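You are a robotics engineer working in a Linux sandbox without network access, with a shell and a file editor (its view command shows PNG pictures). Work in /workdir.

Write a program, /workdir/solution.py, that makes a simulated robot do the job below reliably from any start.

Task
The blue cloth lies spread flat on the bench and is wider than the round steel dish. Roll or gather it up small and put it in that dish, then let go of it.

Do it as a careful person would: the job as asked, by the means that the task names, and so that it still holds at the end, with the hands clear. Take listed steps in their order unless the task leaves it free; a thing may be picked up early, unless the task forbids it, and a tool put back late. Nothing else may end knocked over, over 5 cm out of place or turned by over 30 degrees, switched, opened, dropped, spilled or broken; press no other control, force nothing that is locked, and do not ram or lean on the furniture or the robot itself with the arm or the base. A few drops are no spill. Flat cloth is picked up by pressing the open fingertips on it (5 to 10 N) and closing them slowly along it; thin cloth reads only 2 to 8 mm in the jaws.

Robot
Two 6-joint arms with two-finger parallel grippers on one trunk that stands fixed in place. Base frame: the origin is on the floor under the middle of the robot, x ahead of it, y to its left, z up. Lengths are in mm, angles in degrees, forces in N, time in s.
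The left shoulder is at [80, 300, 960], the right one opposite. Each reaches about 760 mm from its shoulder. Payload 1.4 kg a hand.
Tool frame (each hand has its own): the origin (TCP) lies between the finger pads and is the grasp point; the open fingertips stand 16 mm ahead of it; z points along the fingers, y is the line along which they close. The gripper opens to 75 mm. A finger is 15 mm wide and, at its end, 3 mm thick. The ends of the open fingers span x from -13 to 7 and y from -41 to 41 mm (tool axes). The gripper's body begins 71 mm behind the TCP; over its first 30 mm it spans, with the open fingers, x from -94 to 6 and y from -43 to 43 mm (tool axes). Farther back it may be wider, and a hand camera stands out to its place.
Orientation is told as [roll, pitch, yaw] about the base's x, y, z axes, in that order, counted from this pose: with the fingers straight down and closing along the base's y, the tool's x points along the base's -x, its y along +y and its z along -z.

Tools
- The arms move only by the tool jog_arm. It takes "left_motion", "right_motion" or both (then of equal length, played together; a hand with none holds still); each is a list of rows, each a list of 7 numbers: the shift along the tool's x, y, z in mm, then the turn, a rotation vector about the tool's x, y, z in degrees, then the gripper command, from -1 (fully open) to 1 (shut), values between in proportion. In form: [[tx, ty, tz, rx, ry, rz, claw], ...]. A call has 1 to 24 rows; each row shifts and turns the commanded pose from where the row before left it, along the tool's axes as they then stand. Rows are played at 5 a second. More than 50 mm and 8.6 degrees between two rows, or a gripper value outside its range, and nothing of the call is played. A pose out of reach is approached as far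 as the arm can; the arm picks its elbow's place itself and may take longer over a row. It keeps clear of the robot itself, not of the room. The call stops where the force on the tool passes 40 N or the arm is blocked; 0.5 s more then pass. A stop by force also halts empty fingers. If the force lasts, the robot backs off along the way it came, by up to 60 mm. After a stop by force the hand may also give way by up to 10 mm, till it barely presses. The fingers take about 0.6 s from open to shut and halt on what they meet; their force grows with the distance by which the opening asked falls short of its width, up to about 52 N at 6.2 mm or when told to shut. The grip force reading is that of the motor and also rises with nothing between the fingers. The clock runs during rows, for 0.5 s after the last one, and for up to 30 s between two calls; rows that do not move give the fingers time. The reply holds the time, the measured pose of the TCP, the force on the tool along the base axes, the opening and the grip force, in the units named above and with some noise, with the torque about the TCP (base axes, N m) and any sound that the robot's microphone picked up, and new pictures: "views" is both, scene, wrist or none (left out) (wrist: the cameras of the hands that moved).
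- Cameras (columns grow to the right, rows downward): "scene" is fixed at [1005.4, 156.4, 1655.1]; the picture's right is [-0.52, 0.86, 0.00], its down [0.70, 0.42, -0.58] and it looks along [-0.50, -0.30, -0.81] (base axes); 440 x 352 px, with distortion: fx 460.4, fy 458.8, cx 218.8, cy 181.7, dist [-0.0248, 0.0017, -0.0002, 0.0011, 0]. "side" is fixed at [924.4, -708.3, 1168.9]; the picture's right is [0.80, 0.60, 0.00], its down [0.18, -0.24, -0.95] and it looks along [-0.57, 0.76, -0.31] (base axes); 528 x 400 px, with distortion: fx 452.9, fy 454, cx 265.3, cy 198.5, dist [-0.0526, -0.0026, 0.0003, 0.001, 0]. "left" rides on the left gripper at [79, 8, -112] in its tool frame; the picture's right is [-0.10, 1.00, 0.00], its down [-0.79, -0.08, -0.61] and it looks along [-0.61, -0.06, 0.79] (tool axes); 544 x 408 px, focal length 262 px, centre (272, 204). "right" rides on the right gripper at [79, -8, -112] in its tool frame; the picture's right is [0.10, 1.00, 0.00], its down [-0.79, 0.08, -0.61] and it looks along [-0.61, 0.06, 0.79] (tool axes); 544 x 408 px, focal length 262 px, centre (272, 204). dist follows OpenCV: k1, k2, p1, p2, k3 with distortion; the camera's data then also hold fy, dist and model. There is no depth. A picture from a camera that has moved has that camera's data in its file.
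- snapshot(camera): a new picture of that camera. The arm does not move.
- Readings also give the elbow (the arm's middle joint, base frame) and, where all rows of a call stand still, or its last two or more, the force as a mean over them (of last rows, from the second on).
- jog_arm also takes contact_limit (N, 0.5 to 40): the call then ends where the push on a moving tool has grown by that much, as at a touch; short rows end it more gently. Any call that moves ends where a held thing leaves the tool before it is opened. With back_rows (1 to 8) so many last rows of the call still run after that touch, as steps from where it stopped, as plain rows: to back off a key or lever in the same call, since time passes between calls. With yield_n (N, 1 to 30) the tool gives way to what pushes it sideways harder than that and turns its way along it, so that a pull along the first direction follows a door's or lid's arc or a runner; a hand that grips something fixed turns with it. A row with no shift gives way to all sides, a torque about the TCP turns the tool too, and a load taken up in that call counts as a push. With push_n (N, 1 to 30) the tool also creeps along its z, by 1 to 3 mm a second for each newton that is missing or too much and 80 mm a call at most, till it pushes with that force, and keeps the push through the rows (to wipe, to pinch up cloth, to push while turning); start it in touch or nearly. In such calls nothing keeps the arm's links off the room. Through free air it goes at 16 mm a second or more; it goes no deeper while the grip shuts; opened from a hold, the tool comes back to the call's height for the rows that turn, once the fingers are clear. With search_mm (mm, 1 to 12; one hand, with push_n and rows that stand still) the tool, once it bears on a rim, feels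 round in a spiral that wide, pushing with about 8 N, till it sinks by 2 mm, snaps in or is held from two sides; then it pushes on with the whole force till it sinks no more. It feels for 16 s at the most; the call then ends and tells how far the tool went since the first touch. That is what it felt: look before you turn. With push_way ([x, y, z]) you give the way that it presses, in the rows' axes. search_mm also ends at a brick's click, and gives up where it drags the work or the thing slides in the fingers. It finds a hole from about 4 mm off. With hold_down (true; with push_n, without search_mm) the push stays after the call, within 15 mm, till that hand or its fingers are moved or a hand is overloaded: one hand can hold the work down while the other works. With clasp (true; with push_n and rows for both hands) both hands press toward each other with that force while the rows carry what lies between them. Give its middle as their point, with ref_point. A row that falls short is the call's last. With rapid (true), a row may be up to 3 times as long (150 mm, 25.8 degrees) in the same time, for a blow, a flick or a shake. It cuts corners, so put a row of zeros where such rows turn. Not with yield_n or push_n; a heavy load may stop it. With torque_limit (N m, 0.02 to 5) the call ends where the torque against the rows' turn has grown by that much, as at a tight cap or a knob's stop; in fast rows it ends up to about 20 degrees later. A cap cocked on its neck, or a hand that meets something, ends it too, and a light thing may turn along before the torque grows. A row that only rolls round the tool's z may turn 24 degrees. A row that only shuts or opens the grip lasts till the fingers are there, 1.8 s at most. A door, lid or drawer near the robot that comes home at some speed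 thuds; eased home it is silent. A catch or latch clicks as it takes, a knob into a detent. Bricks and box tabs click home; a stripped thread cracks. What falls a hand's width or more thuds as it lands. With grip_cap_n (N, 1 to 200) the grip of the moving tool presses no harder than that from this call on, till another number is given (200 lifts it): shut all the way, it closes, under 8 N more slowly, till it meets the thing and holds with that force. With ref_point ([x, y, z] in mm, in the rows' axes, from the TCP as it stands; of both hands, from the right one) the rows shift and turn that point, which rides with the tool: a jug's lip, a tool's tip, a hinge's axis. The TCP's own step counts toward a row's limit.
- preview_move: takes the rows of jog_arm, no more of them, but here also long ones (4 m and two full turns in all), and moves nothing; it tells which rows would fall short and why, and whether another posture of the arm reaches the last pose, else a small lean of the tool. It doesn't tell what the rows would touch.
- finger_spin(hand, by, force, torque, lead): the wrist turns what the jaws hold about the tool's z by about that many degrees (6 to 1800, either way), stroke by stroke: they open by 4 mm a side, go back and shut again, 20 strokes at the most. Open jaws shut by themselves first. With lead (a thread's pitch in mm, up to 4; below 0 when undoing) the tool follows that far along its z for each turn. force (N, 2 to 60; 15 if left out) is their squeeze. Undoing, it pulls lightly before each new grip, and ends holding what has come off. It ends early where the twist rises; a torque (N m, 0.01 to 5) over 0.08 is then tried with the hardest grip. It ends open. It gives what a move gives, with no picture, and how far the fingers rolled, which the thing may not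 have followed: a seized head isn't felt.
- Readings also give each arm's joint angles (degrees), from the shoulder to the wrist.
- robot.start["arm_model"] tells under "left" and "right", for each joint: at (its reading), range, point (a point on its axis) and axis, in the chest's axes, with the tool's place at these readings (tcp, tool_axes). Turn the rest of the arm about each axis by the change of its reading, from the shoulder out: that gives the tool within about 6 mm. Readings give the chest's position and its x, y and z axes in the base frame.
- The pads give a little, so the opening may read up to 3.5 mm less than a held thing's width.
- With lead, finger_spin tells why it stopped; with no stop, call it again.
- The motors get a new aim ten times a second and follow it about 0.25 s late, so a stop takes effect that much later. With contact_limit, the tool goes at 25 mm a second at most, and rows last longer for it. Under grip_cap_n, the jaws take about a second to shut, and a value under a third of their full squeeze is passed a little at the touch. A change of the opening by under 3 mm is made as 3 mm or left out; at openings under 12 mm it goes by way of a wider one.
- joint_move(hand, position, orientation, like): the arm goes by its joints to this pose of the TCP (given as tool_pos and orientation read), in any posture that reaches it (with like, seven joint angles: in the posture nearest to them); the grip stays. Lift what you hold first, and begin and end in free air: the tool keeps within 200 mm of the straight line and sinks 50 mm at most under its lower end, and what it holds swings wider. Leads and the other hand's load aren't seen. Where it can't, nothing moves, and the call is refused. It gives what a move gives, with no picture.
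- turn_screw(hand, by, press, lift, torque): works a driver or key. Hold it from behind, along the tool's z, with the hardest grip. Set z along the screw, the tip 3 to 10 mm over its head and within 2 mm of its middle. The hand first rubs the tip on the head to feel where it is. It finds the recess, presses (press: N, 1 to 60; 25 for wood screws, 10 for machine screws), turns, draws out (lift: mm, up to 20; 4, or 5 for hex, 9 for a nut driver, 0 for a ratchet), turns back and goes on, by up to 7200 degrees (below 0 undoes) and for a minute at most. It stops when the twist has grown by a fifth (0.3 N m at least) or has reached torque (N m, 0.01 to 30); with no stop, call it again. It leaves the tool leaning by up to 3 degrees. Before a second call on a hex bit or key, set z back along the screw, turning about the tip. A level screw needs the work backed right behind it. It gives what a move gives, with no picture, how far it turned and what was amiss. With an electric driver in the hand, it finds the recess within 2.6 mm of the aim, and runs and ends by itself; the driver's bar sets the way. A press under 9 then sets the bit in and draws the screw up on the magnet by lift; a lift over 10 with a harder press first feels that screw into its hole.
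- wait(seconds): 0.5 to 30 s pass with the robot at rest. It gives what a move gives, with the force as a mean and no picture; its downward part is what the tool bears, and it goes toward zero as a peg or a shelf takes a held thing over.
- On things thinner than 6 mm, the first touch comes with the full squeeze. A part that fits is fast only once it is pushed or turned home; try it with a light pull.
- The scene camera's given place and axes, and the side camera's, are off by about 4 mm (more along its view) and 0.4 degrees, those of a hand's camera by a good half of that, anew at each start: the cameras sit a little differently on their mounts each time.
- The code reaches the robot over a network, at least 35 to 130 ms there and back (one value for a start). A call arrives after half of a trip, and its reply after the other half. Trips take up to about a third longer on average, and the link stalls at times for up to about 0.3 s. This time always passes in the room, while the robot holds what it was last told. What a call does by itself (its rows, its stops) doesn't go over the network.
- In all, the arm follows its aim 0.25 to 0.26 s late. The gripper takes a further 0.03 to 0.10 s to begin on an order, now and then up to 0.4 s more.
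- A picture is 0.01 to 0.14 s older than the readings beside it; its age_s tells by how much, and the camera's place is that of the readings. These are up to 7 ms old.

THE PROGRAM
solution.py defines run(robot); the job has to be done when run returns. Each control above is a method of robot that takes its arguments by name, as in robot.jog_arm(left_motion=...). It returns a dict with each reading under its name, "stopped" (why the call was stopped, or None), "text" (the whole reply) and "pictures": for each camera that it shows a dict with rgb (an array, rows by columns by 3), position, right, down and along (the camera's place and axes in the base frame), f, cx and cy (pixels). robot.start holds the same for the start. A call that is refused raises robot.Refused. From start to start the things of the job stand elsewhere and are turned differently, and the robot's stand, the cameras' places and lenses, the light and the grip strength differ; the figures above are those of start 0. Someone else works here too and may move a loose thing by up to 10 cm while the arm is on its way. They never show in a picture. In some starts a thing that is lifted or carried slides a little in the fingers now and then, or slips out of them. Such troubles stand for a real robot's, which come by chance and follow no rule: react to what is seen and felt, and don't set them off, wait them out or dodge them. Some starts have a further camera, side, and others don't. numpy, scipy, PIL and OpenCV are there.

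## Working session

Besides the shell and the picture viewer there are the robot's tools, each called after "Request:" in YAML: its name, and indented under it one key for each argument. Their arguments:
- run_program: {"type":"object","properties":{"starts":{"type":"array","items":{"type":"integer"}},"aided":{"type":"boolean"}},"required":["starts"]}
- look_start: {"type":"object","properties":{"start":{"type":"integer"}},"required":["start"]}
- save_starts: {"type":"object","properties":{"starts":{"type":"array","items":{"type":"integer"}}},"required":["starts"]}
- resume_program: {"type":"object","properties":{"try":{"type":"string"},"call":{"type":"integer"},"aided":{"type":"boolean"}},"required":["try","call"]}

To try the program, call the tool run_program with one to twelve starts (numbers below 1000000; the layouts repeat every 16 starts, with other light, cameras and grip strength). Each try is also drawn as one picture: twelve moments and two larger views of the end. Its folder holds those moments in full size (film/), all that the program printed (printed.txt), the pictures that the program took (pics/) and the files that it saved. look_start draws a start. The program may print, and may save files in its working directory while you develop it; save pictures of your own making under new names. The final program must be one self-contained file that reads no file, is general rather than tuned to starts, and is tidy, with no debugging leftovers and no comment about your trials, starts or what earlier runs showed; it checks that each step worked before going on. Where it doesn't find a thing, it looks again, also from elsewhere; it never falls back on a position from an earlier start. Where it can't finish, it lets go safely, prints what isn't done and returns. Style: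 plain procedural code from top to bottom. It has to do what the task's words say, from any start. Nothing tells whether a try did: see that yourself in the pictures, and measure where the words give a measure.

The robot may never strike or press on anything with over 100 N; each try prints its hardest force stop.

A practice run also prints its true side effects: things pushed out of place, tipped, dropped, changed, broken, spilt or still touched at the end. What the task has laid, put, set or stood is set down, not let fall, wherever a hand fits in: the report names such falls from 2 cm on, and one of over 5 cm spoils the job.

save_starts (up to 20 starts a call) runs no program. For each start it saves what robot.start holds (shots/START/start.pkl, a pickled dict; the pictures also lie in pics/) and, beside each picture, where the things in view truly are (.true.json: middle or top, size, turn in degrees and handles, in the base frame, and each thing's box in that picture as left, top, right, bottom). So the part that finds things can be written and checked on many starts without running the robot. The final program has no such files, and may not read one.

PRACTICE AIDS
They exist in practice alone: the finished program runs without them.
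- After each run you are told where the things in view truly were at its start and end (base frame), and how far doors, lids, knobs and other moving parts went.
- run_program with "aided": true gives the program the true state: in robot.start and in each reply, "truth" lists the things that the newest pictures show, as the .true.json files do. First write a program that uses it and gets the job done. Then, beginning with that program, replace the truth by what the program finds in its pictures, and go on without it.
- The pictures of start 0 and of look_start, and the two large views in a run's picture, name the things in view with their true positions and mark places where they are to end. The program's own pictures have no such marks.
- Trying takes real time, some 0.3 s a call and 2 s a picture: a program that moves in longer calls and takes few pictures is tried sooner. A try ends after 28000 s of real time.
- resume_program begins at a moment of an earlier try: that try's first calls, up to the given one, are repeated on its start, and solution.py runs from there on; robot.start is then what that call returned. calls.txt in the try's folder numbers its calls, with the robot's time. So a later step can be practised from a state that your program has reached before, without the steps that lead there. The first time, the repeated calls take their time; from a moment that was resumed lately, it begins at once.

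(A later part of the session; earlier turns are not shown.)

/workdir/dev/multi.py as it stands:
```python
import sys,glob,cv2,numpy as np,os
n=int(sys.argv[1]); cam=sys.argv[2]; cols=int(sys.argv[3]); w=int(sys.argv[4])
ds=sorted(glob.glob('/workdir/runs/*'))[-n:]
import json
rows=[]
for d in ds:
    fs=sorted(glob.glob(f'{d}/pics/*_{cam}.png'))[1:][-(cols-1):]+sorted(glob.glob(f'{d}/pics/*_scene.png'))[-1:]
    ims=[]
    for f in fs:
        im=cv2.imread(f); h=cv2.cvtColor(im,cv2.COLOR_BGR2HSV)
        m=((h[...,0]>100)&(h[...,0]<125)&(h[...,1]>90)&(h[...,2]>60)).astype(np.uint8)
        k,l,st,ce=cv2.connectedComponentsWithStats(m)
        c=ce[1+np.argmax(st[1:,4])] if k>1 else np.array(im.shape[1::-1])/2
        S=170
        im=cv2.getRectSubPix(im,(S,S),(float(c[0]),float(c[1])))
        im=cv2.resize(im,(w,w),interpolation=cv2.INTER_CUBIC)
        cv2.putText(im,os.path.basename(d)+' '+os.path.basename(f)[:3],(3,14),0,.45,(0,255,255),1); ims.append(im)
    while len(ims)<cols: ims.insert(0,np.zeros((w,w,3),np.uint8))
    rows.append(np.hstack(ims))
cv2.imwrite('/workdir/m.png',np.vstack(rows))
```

Request:
run_program:
  starts: [17,33,49,65,81,97,113,129,145,161,177,193]
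  aided: true

```text
start 17: the program ran to its end; ended at 27 s after 17 calls; force stops 0; side effects: none; picture: runs/006_start17/film.png
truly, at the start (base frame, mm): microfibre cloth middle [646.0, 172.0, 803.0], its own corners [[541.0, 307.0, 803.0], [509.0, 76.0, 804.0], [744.0, 42.0, 803.0], [775.0, 273.0, 803.0]], 100% lying open; steel parts dish middle [589.0, -87.0, 821.0], turned 122.0 degrees
truly, at the end (base frame, mm): microfibre cloth middle [579.0, -84.0, 836.0], its own corners [[525.0, -99.0, 835.0], [557.0, -76.0, 819.0], [596.0, -34.0, 817.0], [530.0, -75.0, 817.0]], 26% lying open; steel parts dish middle [589.0, -87.0, 821.0], turned 122.0 degrees; sponge middle [807.0, -27.0, 816.0]; tester switch middle [814.0, -197.0, 858.0], slid to 0.0 (shut 0.0, open 22.0); bench steel scourer middle [825.0, 105.0, 818.0]; element tester middle [858.0, -214.0, 825.0], turned -97.0 degrees; right bench drawer middle [789.0, -143.0, 656.0], slid to 0.0 (shut 0.0, open 605.0); test probe middle [810.0, -334.0, 811.0], turned 173.0 degrees; cross-head screwdriver middle [907.0, -6.0, 812.0], turned -95.0 degrees
truly, parts that move: right bench drawer slides from 0 (shut) to 605 (open) mm: 0 at the start, 0 to 0 on the way, 0 at the end; tester switch slides from 0 (shut) to 22 (open) mm: 0 at the start, 0 to 0 on the way, 0 at the end

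start 33: the program ran to its end; ended at 32 s after 17 calls; force stops 0; side effects: none; picture: runs/006_start33/film.png
truly, at the start (base frame, mm): microfibre cloth middle [646.0, 172.0, 803.0], its own corners [[541.0, 307.0, 803.0], [509.0, 76.0, 804.0], [744.0, 42.0, 803.0], [775.0, 274.0, 803.0]], 100% lying open; steel parts dish middle [589.0, -87.0, 821.0], turned 122.0 degrees
truly, at the end (base frame, mm): microfibre cloth middle [600.0, -83.0, 838.0], its own corners [[588.0, -153.0, 830.0], [643.0, -118.0, 817.0], [665.0, -25.0, 829.0], [539.0, -64.0, 825.0]], 30% lying open; steel parts dish middle [590.0, -90.0, 821.0], turned 126.0 degrees; sponge middle [807.0, -26.0, 816.0]; tester switch middle [814.0, -197.0, 858.0], slid to 0.0 (shut 0.0, open 22.0); bench steel scourer middle [825.0, 105.0, 818.0]; element tester middle [858.0, -213.0, 825.0], turned -97.0 degrees; right bench drawer middle [789.0, -142.0, 656.0], slid to 0.0 (shut 0.0, open 605.0); test probe middle [811.0, -334.0, 811.0], turned 173.0 degrees; cross-head screwdriver middle [907.0, -6.0, 812.0], turned -95.0 degrees
truly, parts that move: right bench drawer slides from 0 (shut) to 605 (open) mm: 0 at the start, 0 to 0 on the way, 0 at the end; tester switch slides from 0 (shut) to 22 (open) mm: 0 at the start, 0 to 0 on the way, 0 at the end

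start 49: the program ran to its end; ended at 33 s after 18 calls; force stops 0; side effects: none; picture: runs/006_start49/film.png
truly, at the start (base frame, mm): microfibre cloth middle [646.0, 172.0, 803.0], its own corners [[541.0, 307.0, 803.0], [509.0, 76.0, 804.0], [744.0, 42.0, 803.0], [775.0, 273.0, 803.0]], 100% lying open; steel parts dish middle [589.0, -87.0, 821.0], turned 122.0 degrees
truly, at the end (base frame, mm): microfibre cloth middle [577.0, -82.0, 838.0], its own corners [[553.0, -115.0, 824.0], [556.0, -106.0, 822.0], [558.0, -62.0, 834.0], [581.0, -28.0, 817.0]], 23% lying open; steel parts dish middle [589.0, -87.0, 821.0], turned 122.0 degrees; sponge middle [807.0, -27.0, 816.0]; tester switch middle [814.0, -197.0, 858.0], slid to 0.0 (shut 0.0, open 22.0); bench steel scourer middle [825.0, 105.0, 818.0]; element tester middle [858.0, -214.0, 825.0], turned -97.0 degrees; right bench drawer middle [789.0, -143.0, 656.0], slid to 0.0 (shut 0.0, open 605.0); test probe middle [810.0, -334.0, 811.0], turned 173.0 degrees; cross-head screwdriver middle [907.0, -6.0, 812.0], turned -95.0 degrees
truly, parts that move: right bench drawer slides from 0 (shut) to 605 (open) mm: 0 at the start, 0 to 0 on the way, 0 at the end; tester switch slides from 0 (shut) to 22 (open) mm: 0 at the start, 0 to 0 on the way, 0 at the end

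start 65: the program ran to its end; ended at 39 s after 19 calls; force stops 0; side effects: none; picture: runs/006_start65/film.png
truly, at the start (base frame, mm): microfibre cloth middle [646.0, 172.0, 803.0], its own corners [[541.0, 307.0, 803.0], [509.0, 76.0, 804.0], [744.0, 42.0, 803.0], [775.0, 274.0, 803.0]], 100% lying open; steel parts dish middle [589.0, -87.0, 821.0], turned 122.0 degrees
truly, at the end (base frame, mm): microfibre cloth middle [576.0, -83.0, 836.0], its own corners [[538.0, -109.0, 817.0], [543.0, -101.0, 819.0], [610.0, -98.0, 816.0], [536.0, -84.0, 817.0]], 27% lying open; steel parts dish middle [589.0, -87.0, 821.0], turned 122.0 degrees; sponge middle [807.0, -26.0, 816.0]; tester switch middle [814.0, -197.0, 858.0], slid to 0.0 (shut 0.0, open 22.0); bench steel scourer middle [825.0, 105.0, 818.0]; element tester middle [858.0, -213.0, 825.0], turned -97.0 degrees; right bench drawer middle [789.0, -142.0, 656.0], slid to 0.0 (shut 0.0, open 605.0); test probe middle [811.0, -334.0, 811.0], turned 173.0 degrees; cross-head screwdriver middle [907.0, -6.0, 812.0], turned -95.0 degrees
truly, parts that move: right bench drawer slides from 0 (shut) to 605 (open) mm: 0 at the start, 0 to 0 on the way, 0 at the end; tester switch slides from 0 (shut) to 22 (open) mm: 0 at the start, 0 to 0 on the way, 0 at the end

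start 81: the program ran to its end; ended at 26 s after 17 calls; force stops 0; side effects: none; picture: runs/006_start81/film.png
truly, at the start (base frame, mm): microfibre cloth middle [646.0, 172.0, 803.0], its own corners [[541.0, 307.0, 803.0], [509.0, 76.0, 804.0], [744.0, 42.0, 803.0], [775.0, 274.0, 803.0]], 100% lying open; steel parts dish middle [589.0, -87.0, 821.0], turned 122.0 degrees
truly, at the end (base frame, mm): microfibre cloth middle [580.0, -99.0, 838.0], its own corners [[540.0, -160.0, 846.0], [561.0, -129.0, 820.0], [574.0, -92.0, 818.0], [542.0, -108.0, 840.0]], 28% lying open; steel parts dish middle [591.0, -104.0, 821.0], turned 148.0 degrees; sponge middle [807.0, -26.0, 816.0]; tester switch middle [814.0, -197.0, 858.0], slid to 0.0 (shut 0.0, open 22.0); bench steel scourer middle [825.0, 105.0, 818.0]; element tester middle [858.0, -213.0, 825.0], turned -97.0 degrees; right bench drawer middle [789.0, -142.0, 656.0], slid to 0.0 (shut 0.0, open 605.0); test probe middle [811.0, -334.0, 811.0], turned 173.0 degrees; cross-head screwdriver middle [907.0, -6.0, 812.0], turned -95.0 degrees
truly, parts that move: right bench drawer slides from 0 (shut) to 605 (open) mm: 0 at the start, 0 to 0 on the way, 0 at the end; tester switch slides from 0 (shut) to 22 (open) mm: 0 at the start, 0 to 0 on the way, 0 at the end

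start 97: the program ran to its end; ended at 31 s after 18 calls; force stops 0; side effects: none; picture: runs/006_start97/film.png
truly, at the start (base frame, mm): microfibre cloth middle [646.0, 172.0, 803.0], its own corners [[541.0, 307.0, 803.0], [509.0, 76.0, 804.0], [744.0, 42.0, 803.0], [775.0, 273.0, 803.0]], 100% lying open; steel parts dish middle [589.0, -87.0, 821.0], turned 122.0 degrees
truly, at the end (base frame, mm): microfibre cloth middle [579.0, -78.0, 840.0], its own corners [[557.0, -94.0, 817.0], [559.0, -126.0, 817.0], [647.0, -55.0, 838.0], [536.0, -54.0, 823.0]], 21% lying open; steel parts dish middle [589.0, -87.0, 821.0], turned 122.0 degrees; sponge middle [807.0, -27.0, 816.0]; tester switch middle [814.0, -197.0, 858.0], slid to 0.0 (shut 0.0, open 22.0); bench steel scourer middle [825.0, 105.0, 818.0]; element tester middle [858.0, -214.0, 825.0], turned -97.0 degrees; right bench drawer middle [789.0, -143.0, 656.0], slid to 0.0 (shut 0.0, open 605.0); test probe middle [810.0, -334.0, 811.0], turned 173.0 degrees; cross-head screwdriver middle [907.0, -6.0, 812.0], turned -95.0 degrees
truly, parts that move: right bench drawer slides from 0 (shut) to 605 (open) mm: 0 at the start, 0 to 0 on the way, 0 at the end; tester switch slides from 0 (shut) to 22 (open) mm: 0 at the start, 0 to 0 on the way, 0 at the end

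start 113: the program ran to its end; ended at 31 s after 18 calls; force stops 0; side effects: none; picture: runs/006_start113/film.png
truly, at the start (base frame, mm): microfibre cloth middle [646.0, 172.0, 803.0], its own corners [[541.0, 307.0, 803.0], [509.0, 76.0, 804.0], [744.0, 42.0, 803.0], [775.0, 273.0, 803.0]], 100% lying open; steel parts dish middle [589.0, -87.0, 821.0], turned 122.0 degrees
truly, at the end (base frame, mm): microfibre cloth middle [578.0, -82.0, 836.0], its own corners [[542.0, -94.0, 817.0], [565.0, -116.0, 817.0], [572.0, -95.0, 817.0], [544.0, -69.0, 820.0]], 25% lying open; steel parts dish middle [589.0, -87.0, 821.0], turned 122.0 degrees; sponge middle [807.0, -27.0, 816.0]; tester switch middle [814.0, -197.0, 858.0], slid to 0.0 (shut 0.0, open 22.0); bench steel scourer middle [825.0, 105.0, 818.0]; element tester middle [858.0, -214.0, 825.0], turned -97.0 degrees; right bench drawer middle [789.0, -143.0, 656.0], slid to 0.0 (shut 0.0, open 605.0); test probe middle [810.0, -334.0, 811.0], turned 173.0 degrees; cross-head screwdriver middle [907.0, -6.0, 812.0], turned -95.0 degrees
truly, parts that move: right bench drawer slides from 0 (shut) to 605 (open) mm: 0 at the start, 0 to 0 on the way, 0 at the end; tester switch slides from 0 (shut) to 22 (open) mm: 0 at the start, 0 to 0 on the way, 0 at the end

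start 129: the program ran to its end; ended at 33 s after 19 calls; force stops 0; side effects: none; picture: runs/006_start129/film.png
truly, at the start (base frame, mm): microfibre cloth middle [646.0, 172.0, 803.0], its own corners [[541.0, 307.0, 803.0], [509.0, 76.0, 804.0], [744.0, 42.0, 803.0], [775.0, 273.0, 803.0]], 100% lying open; steel parts dish middle [589.0, -87.0, 821.0], turned 122.0 degrees
truly, at the end (base frame, mm): microfibre cloth middle [587.0, -85.0, 838.0], its own corners [[568.0, -72.0, 817.0], [558.0, -97.0, 817.0], [598.0, -39.0, 820.0], [595.0, -79.0, 816.0]], 23% lying open; steel parts dish middle [589.0, -87.0, 821.0], turned 122.0 degrees; sponge middle [807.0, -27.0, 816.0]; tester switch middle [814.0, -197.0, 858.0], slid to 0.0 (shut 0.0, open 22.0); bench steel scourer middle [825.0, 105.0, 818.0]; element tester middle [858.0, -214.0, 825.0], turned -97.0 degrees; right bench drawer middle [789.0, -143.0, 656.0], slid to 0.0 (shut 0.0, open 605.0); test probe middle [810.0, -334.0, 811.0], turned 173.0 degrees; cross-head screwdriver middle [907.0, -6.0, 812.0], turned -95.0 degrees
truly, parts that move: right bench drawer slides from 0 (shut) to 605 (open) mm: 0 at the start, 0 to 0 on the way, 0 at the end; tester switch slides from 0 (shut) to 22 (open) mm: 0 at the start, 0 to 0 on the way, 0 at the end

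start 145: the program ran to its end; ended at 44 s after 28 calls; force stops 0; side effects: none; picture: runs/006_start145/film.png
truly, at the start (base frame, mm): microfibre cloth middle [646.0, 172.0, 803.0], its own corners [[541.0, 307.0, 803.0], [509.0, 76.0, 804.0], [744.0, 42.0, 803.0], [775.0, 274.0, 803.0]], 100% lying open; steel parts dish middle [589.0, -87.0, 821.0], turned 122.0 degrees
truly, at the end (base frame, mm): microfibre cloth middle [589.0, -91.0, 840.0], its own corners [[572.0, -94.0, 817.0], [577.0, -143.0, 818.0], [617.0, -78.0, 817.0], [623.0, -93.0, 822.0]], 24% lying open; steel parts dish middle [589.0, -87.0, 821.0], turned 122.0 degrees; sponge middle [807.0, -26.0, 816.0]; tester switch middle [814.0, -197.0, 858.0], slid to 0.0 (shut 0.0, open 22.0); bench steel scourer middle [825.0, 105.0, 818.0]; element tester middle [858.0, -213.0, 825.0], turned -97.0 degrees; right bench drawer middle [789.0, -142.0, 656.0], slid to 0.0 (shut 0.0, open 605.0); test probe middle [811.0, -334.0, 811.0], turned 173.0 degrees; cross-head screwdriver middle [907.0, -6.0, 812.0], turned -95.0 degrees
truly, parts that move: right bench drawer slides from 0 (shut) to 605 (open) mm: 0 at the start, 0 to 0 on the way, 0 at the end; tester switch slides from 0 (shut) to 22 (open) mm: 0 at the start, 0 to 0 on the way, 0 at the end

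start 161: the program ran to its end; ended at 42 s after 28 calls; force stops 0; side effects: none; picture: runs/006_start161/film.png
truly, at the start (base frame, mm): microfibre cloth middle [646.0, 172.0, 803.0], its own corners [[541.0, 307.0, 803.0], [509.0, 76.0, 804.0], [744.0, 42.0, 803.0], [775.0, 274.0, 803.0]], 100% lying open; steel parts dish middle [589.0, -87.0, 821.0], turned 122.0 degrees
truly, at the end (base frame, mm): microfibre cloth middle [596.0, -99.0, 839.0], its own corners [[568.0, -113.0, 817.0], [597.0, -139.0, 817.0], [650.0, -167.0, 812.0], [636.0, -68.0, 817.0]], 28% lying open; steel parts dish middle [589.0, -87.0, 821.0], turned 122.0 degrees; sponge middle [807.0, -26.0, 816.0]; tester switch middle [814.0, -197.0, 858.0], slid to 0.0 (shut 0.0, open 22.0); bench steel scourer middle [825.0, 105.0, 818.0]; element tester middle [858.0, -213.0, 825.0], turned -97.0 degrees; right bench drawer middle [789.0, -142.0, 656.0], slid to 0.0 (shut 0.0, open 605.0); test probe middle [811.0, -334.0, 811.0], turned 173.0 degrees; cross-head screwdriver middle [907.0, -6.0, 812.0], turned -95.0 degrees
truly, parts that move: right bench drawer slides from 0 (shut) to 605 (open) mm: 0 at the start, 0 to 0 on the way, 0 at the end; tester switch slides from 0 (shut) to 22 (open) mm: 0 at the start, 0 to 0 on the way, 0 at the end

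start 177: the program ran to its end; ended at 49 s after 31 calls; force stops 0; side effects: none; picture: runs/006_start177/film.png
truly, at the start (base frame, mm): microfibre cloth middle [646.0, 172.0, 803.0], its own corners [[541.0, 307.0, 803.0], [509.0, 76.0, 804.0], [744.0, 42.0, 803.0], [775.0, 273.0, 803.0]], 100% lying open; steel parts dish middle [589.0, -87.0, 821.0], turned 122.0 degrees
truly, at the end (base frame, mm): microfibre cloth middle [597.0, -83.0, 838.0], its own corners [[576.0, -102.0, 817.0], [556.0, -117.0, 817.0], [651.0, -86.0, 828.0], [575.0, -27.0, 825.0]], 30% lying open; steel parts dish middle [589.0, -87.0, 821.0], turned 122.0 degrees; sponge middle [807.0, -27.0, 816.0]; tester switch middle [814.0, -197.0, 858.0], slid to 0.0 (shut 0.0, open 22.0); bench steel scourer middle [825.0, 105.0, 818.0]; element tester middle [858.0, -214.0, 825.0], turned -97.0 degrees; right bench drawer middle [789.0, -143.0, 656.0], slid to 0.0 (shut 0.0, open 605.0); test probe middle [810.0, -334.0, 811.0], turned 173.0 degrees; cross-head screwdriver middle [907.0, -6.0, 812.0], turned -95.0 degrees
truly, parts that move: right bench drawer slides from 0 (shut) to 605 (open) mm: 0 at the start, 0 to 0 on the way, 0 at the end; tester switch slides from 0 (shut) to 22 (open) mm: 0 at the start, 0 to 0 on the way, 0 at the end

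start 193: the program ran to its end; ended at 58 s after 32 calls; force stops 0; side effects: none; picture: runs/006_start193/film.png
truly, at the start (base frame, mm): microfibre cloth middle [646.0, 172.0, 803.0], its own corners [[541.0, 307.0, 803.0], [509.0, 76.0, 804.0], [744.0, 42.0, 803.0], [775.0, 273.0, 803.0]], 100% lying open; steel parts dish middle [589.0, -87.0, 821.0], turned 122.0 degrees
truly, at the end (base frame, mm): microfibre cloth middle [583.0, -85.0, 842.0], its own corners [[558.0, -26.0, 848.0], [540.0, -105.0, 817.0], [633.0, -122.0, 819.0], [647.0, -77.0, 828.0]], 25% lying open; steel parts dish middle [589.0, -87.0, 821.0], turned 122.0 degrees; sponge middle [807.0, -27.0, 816.0]; tester switch middle [814.0, -197.0, 858.0], slid to 0.0 (shut 0.0, open 22.0); bench steel scourer middle [825.0, 105.0, 818.0]; element tester middle [858.0, -214.0, 825.0], turned -97.0 degrees; right bench drawer middle [789.0, -143.0, 656.0], slid to 0.0 (shut 0.0, open 605.0); test probe middle [810.0, -334.0, 811.0], turned 173.0 degrees; cross-head screwdriver middle [907.0, -6.0, 812.0], turned -95.0 degrees
truly, parts that move: right bench drawer slides from 0 (shut) to 605 (open) mm: 0 at the start, 0 to 0 on the way, 0 at the end; tester switch slides from 0 (shut) to 22 (open) mm: 0 at the start, 0 to 0 on the way, 0 at the end
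```

```bash
cd /workdir; ls $(ls -d runs/* | tail -1); for d in $(ls -d runs/* | tail -12); do f=$(find $d -name log.txt); head -3 $f | grep strat; grep -E "^(close|lift)" $f | sed -E 's/cmd.*gap/gap/; s/ q .*\]//' | tr '\n' ';'; echo; grep CLOTH $f | tail -1| cut -c1-250; done; python3 dev/multi.py 12 side 5 160;python3 -c "
import cv2,numpy as np
m=cv2.imread('m.png');h=len(m)//2;cv2.imwrite('m.png',np.hstack([m[:h],m[h:]]))"
```

```text
calls.txt
film
film.png
log.txt
pics
printed.txt
solution.py
strategy 113 (2, 0, (30, 3, 880, 835))
close   t8.1 gap 4.0 gf 56.7  ;lift    t10.6 gap 4.0 gf 57.5  ;
   CLOTH END c [-11.0, 5.0, 836.0] top 869.0 open 0.25 diag 130 135 r [(64, 832), (67, 838), (68, 847), (72, 855)] own [(47, 817), (37, 817), (18, 817), (48, 820)] dish [589.0, -87.0, 821.0]
strategy 129 (3, 0, (55, 2, 890, 860, 35))
close   t10.7 gap 7.8 gf 11.8  ;close   t11.4 gap 7.8 gf 11.7  ;lift    t14.0 gap 7.7 gf 11.2  ;
   CLOTH END c [-2.0, 2.0, 838.0] top 874.0 open 0.23 diag 123 138 r [(66, 840), (71, 860), (58, 849), (67, 842)] own [(25, 817), (32, 817), (48, 820), (10, 816)] dish [589.0, -87.0, 821.0]
strategy 145 (0, 1, (35, 2, 890, 850))
close   t10.6 gap 5.0 gf 17.3  ;lift    t13.2 gap 4.8 gf 16.7  ;close   t24.9 gap 11.6 gf 57.3  ;lift    t27.5 gap 11.2 gf 56.8  ;
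   CLOTH END c [0.0, -4.0, 840.0] top 889.0 open 0.24 diag 129 146 r [(67, 843), (72, 850), (63, 835), (79, 858)] own [(18, 817), (57, 818), (29, 817), (34, 822)] dish [589.0, -87.0, 821.0]
strategy 161 (1, 1, (35, 2, 890, 850))
close   t7.9 gap 4.2 gf 57.4  ;lift    t10.5 gap 4.2 gf 57.0  ;close   t22.7 gap 10.9 gf 52.8  ;lift    t25.3 gap 10.8 gf 51.4  ;
   CLOTH END c [7.0, -12.0, 839.0] top 881.0 open 0.28 diag 149 160 r [(91, 847), (60, 820), (63, 837), (100, 812)] own [(33, 817), (52, 817), (100, 812), (50, 817)] dish [589.0, -87.0, 821.0]
strategy 17 (0, 0, (35, 2, 890, 850))
close   t7.0 gap 4.2 gf 56.7  ;lift    t9.6 gap 3.8 gf 57.1  ;
   CLOTH END c [-10.0, 3.0, 836.0] top 869.0 open 0.26 diag 144 130 r [(75, 858), (71, 862), (69, 847), (62, 842)] own [(65, 835), (33, 819), (53, 817), (60, 817)] dish [589.0, -87.0, 821.0]
strategy 177 (2, 2, (35, 2, 890, 850))
close   t7.9 gap 4.6 gf 34.3  ;lift    t10.5 gap 4.6 gf 34.9  ;close   t29.1 gap 10.7 gf 52.6  ;lift    t31.9 gap 10.6 gf 51.9  ;
   CLOTH END c [8.0, 4.0, 838.0] top 881.0 open 0.3 diag 155 142 r [(97, 835), (82, 844), (61, 836), (62, 829)] own [(19, 817), (44, 817), (62, 828), (61, 825)] dish [589.0, -87.0, 821.0]
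strategy 193 (3, 2, (35, 2, 890, 850))
close   t10.3 gap 7.5 gf 9.6  ;close   t11.1 gap 7.5 gf 11.0  ;lift    t14.0 gap 7.3 gf 8.7  ;close   t35.0 gap 18.7 gf 8.7  ;close   t36.4 gap 12.0 gf 55.3  ;lift    t39.1 gap 11.7 gf 53.7  ;
   CLOTH END c [-6.0, 2.0, 842.0] top 881.0 open 0.25 diag 129 155 r [(66, 837), (68, 848), (64, 834), (89, 859)] own [(68, 848), (52, 817), (56, 819), (58, 828)] dish [589.0, -87.0, 821.0]
strategy 33 (1, 0, (45, 2, 890, 850))
close   t7.9 gap 4.2 gf 57.0  ;lift    t10.5 gap 4.2 gf 57.2  ;
   CLOTH END c [10.0, 7.0, 838.0] top 875.0 open 0.3 diag 166 150 r [(98, 846), (84, 853), (68, 843), (65, 838)] own [(63, 830), (59, 817), (99, 829), (57, 825)] dish [590.0, -90.0, 821.0]
strategy 49 (2, 0, (45, 3, 900, 865))
close   t8.0 gap 4.2 gf 36.1  ;lift    t10.6 gap 4.2 gf 36.0  ;
   CLOTH END c [-12.0, 5.0, 838.0] top 873.0 open 0.23 diag 141 122 r [(76, 859), (65, 841), (73, 847), (57, 820)] own [(45, 824), (38, 822), (39, 834), (59, 817)] dish [589.0, -87.0, 821.0]
strategy 65 (3, 0, (35, 4, 890, 850))
close   t10.3 gap 8.6 gf 10.1  ;close   t11.1 gap 8.6 gf 9.6  ;lift    t13.9 gap 8.3 gf 7.6  ;
   CLOTH END c [-13.0, 4.0, 836.0] top 869.0 open 0.27 diag 150 128 r [(61, 826), (62, 836), (88, 852), (66, 838)] own [(55, 817), (48, 819), (23, 816), (53, 817)] dish [589.0, -87.0, 821.0]
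strategy 81 (0, 0, (45, 2, 870, 835))
close   t6.8 gap 4.0 gf 57.4  ;lift    t9.5 gap 4.0 gf 57.1  ;
   CLOTH END c [-11.0, 5.0, 838.0] top 869.0 open 0.28 diag 133 151 r [(68, 847), (65, 831), (65, 831), (86, 862)] own [(75, 846), (39, 820), (20, 818), (49, 840)] dish [591.0, -104.0, 821.0]
strategy 97 (1, 0, (50, 3, 920, 840, 25))
close   t7.4 gap 4.2 gf 56.5  ;lift    t10.0 gap 4.2 gf 57.1  ;
   CLOTH END c [-10.0, 9.0, 840.0] top 877.0 open 0.21 diag 146 141 r [(66, 838), (75, 855), (79, 853), (66, 838)] own [(32, 817), (49, 817), (66, 838), (62, 823)] dish [589.0, -87.0, 821.0]
```

View /workdir/m.png

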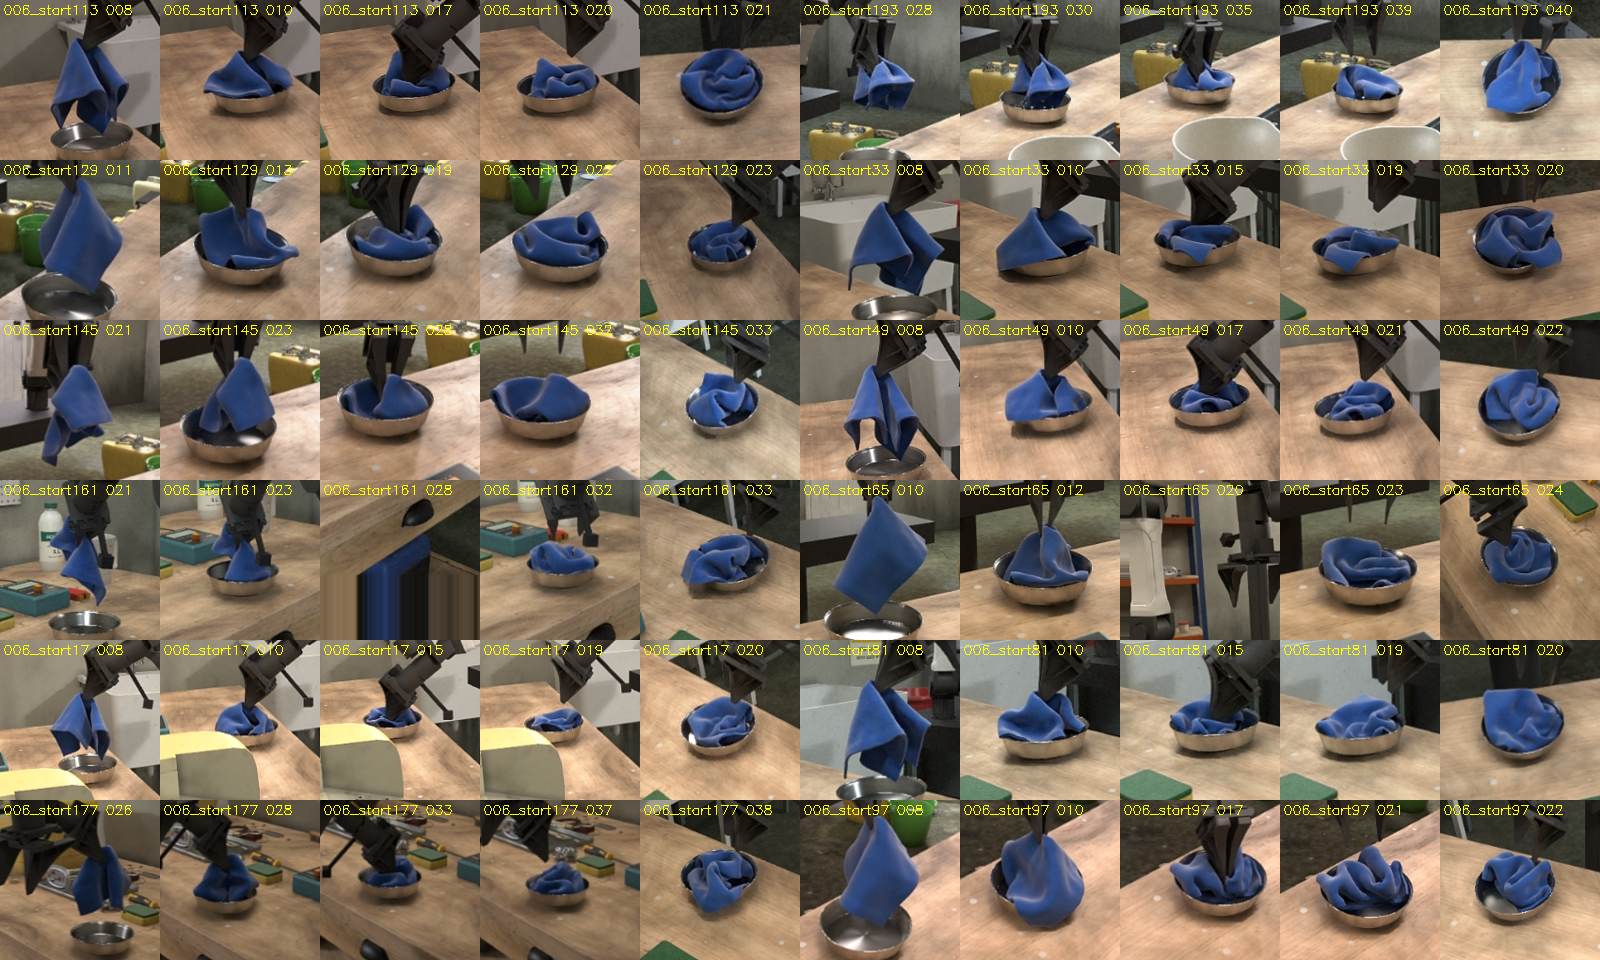

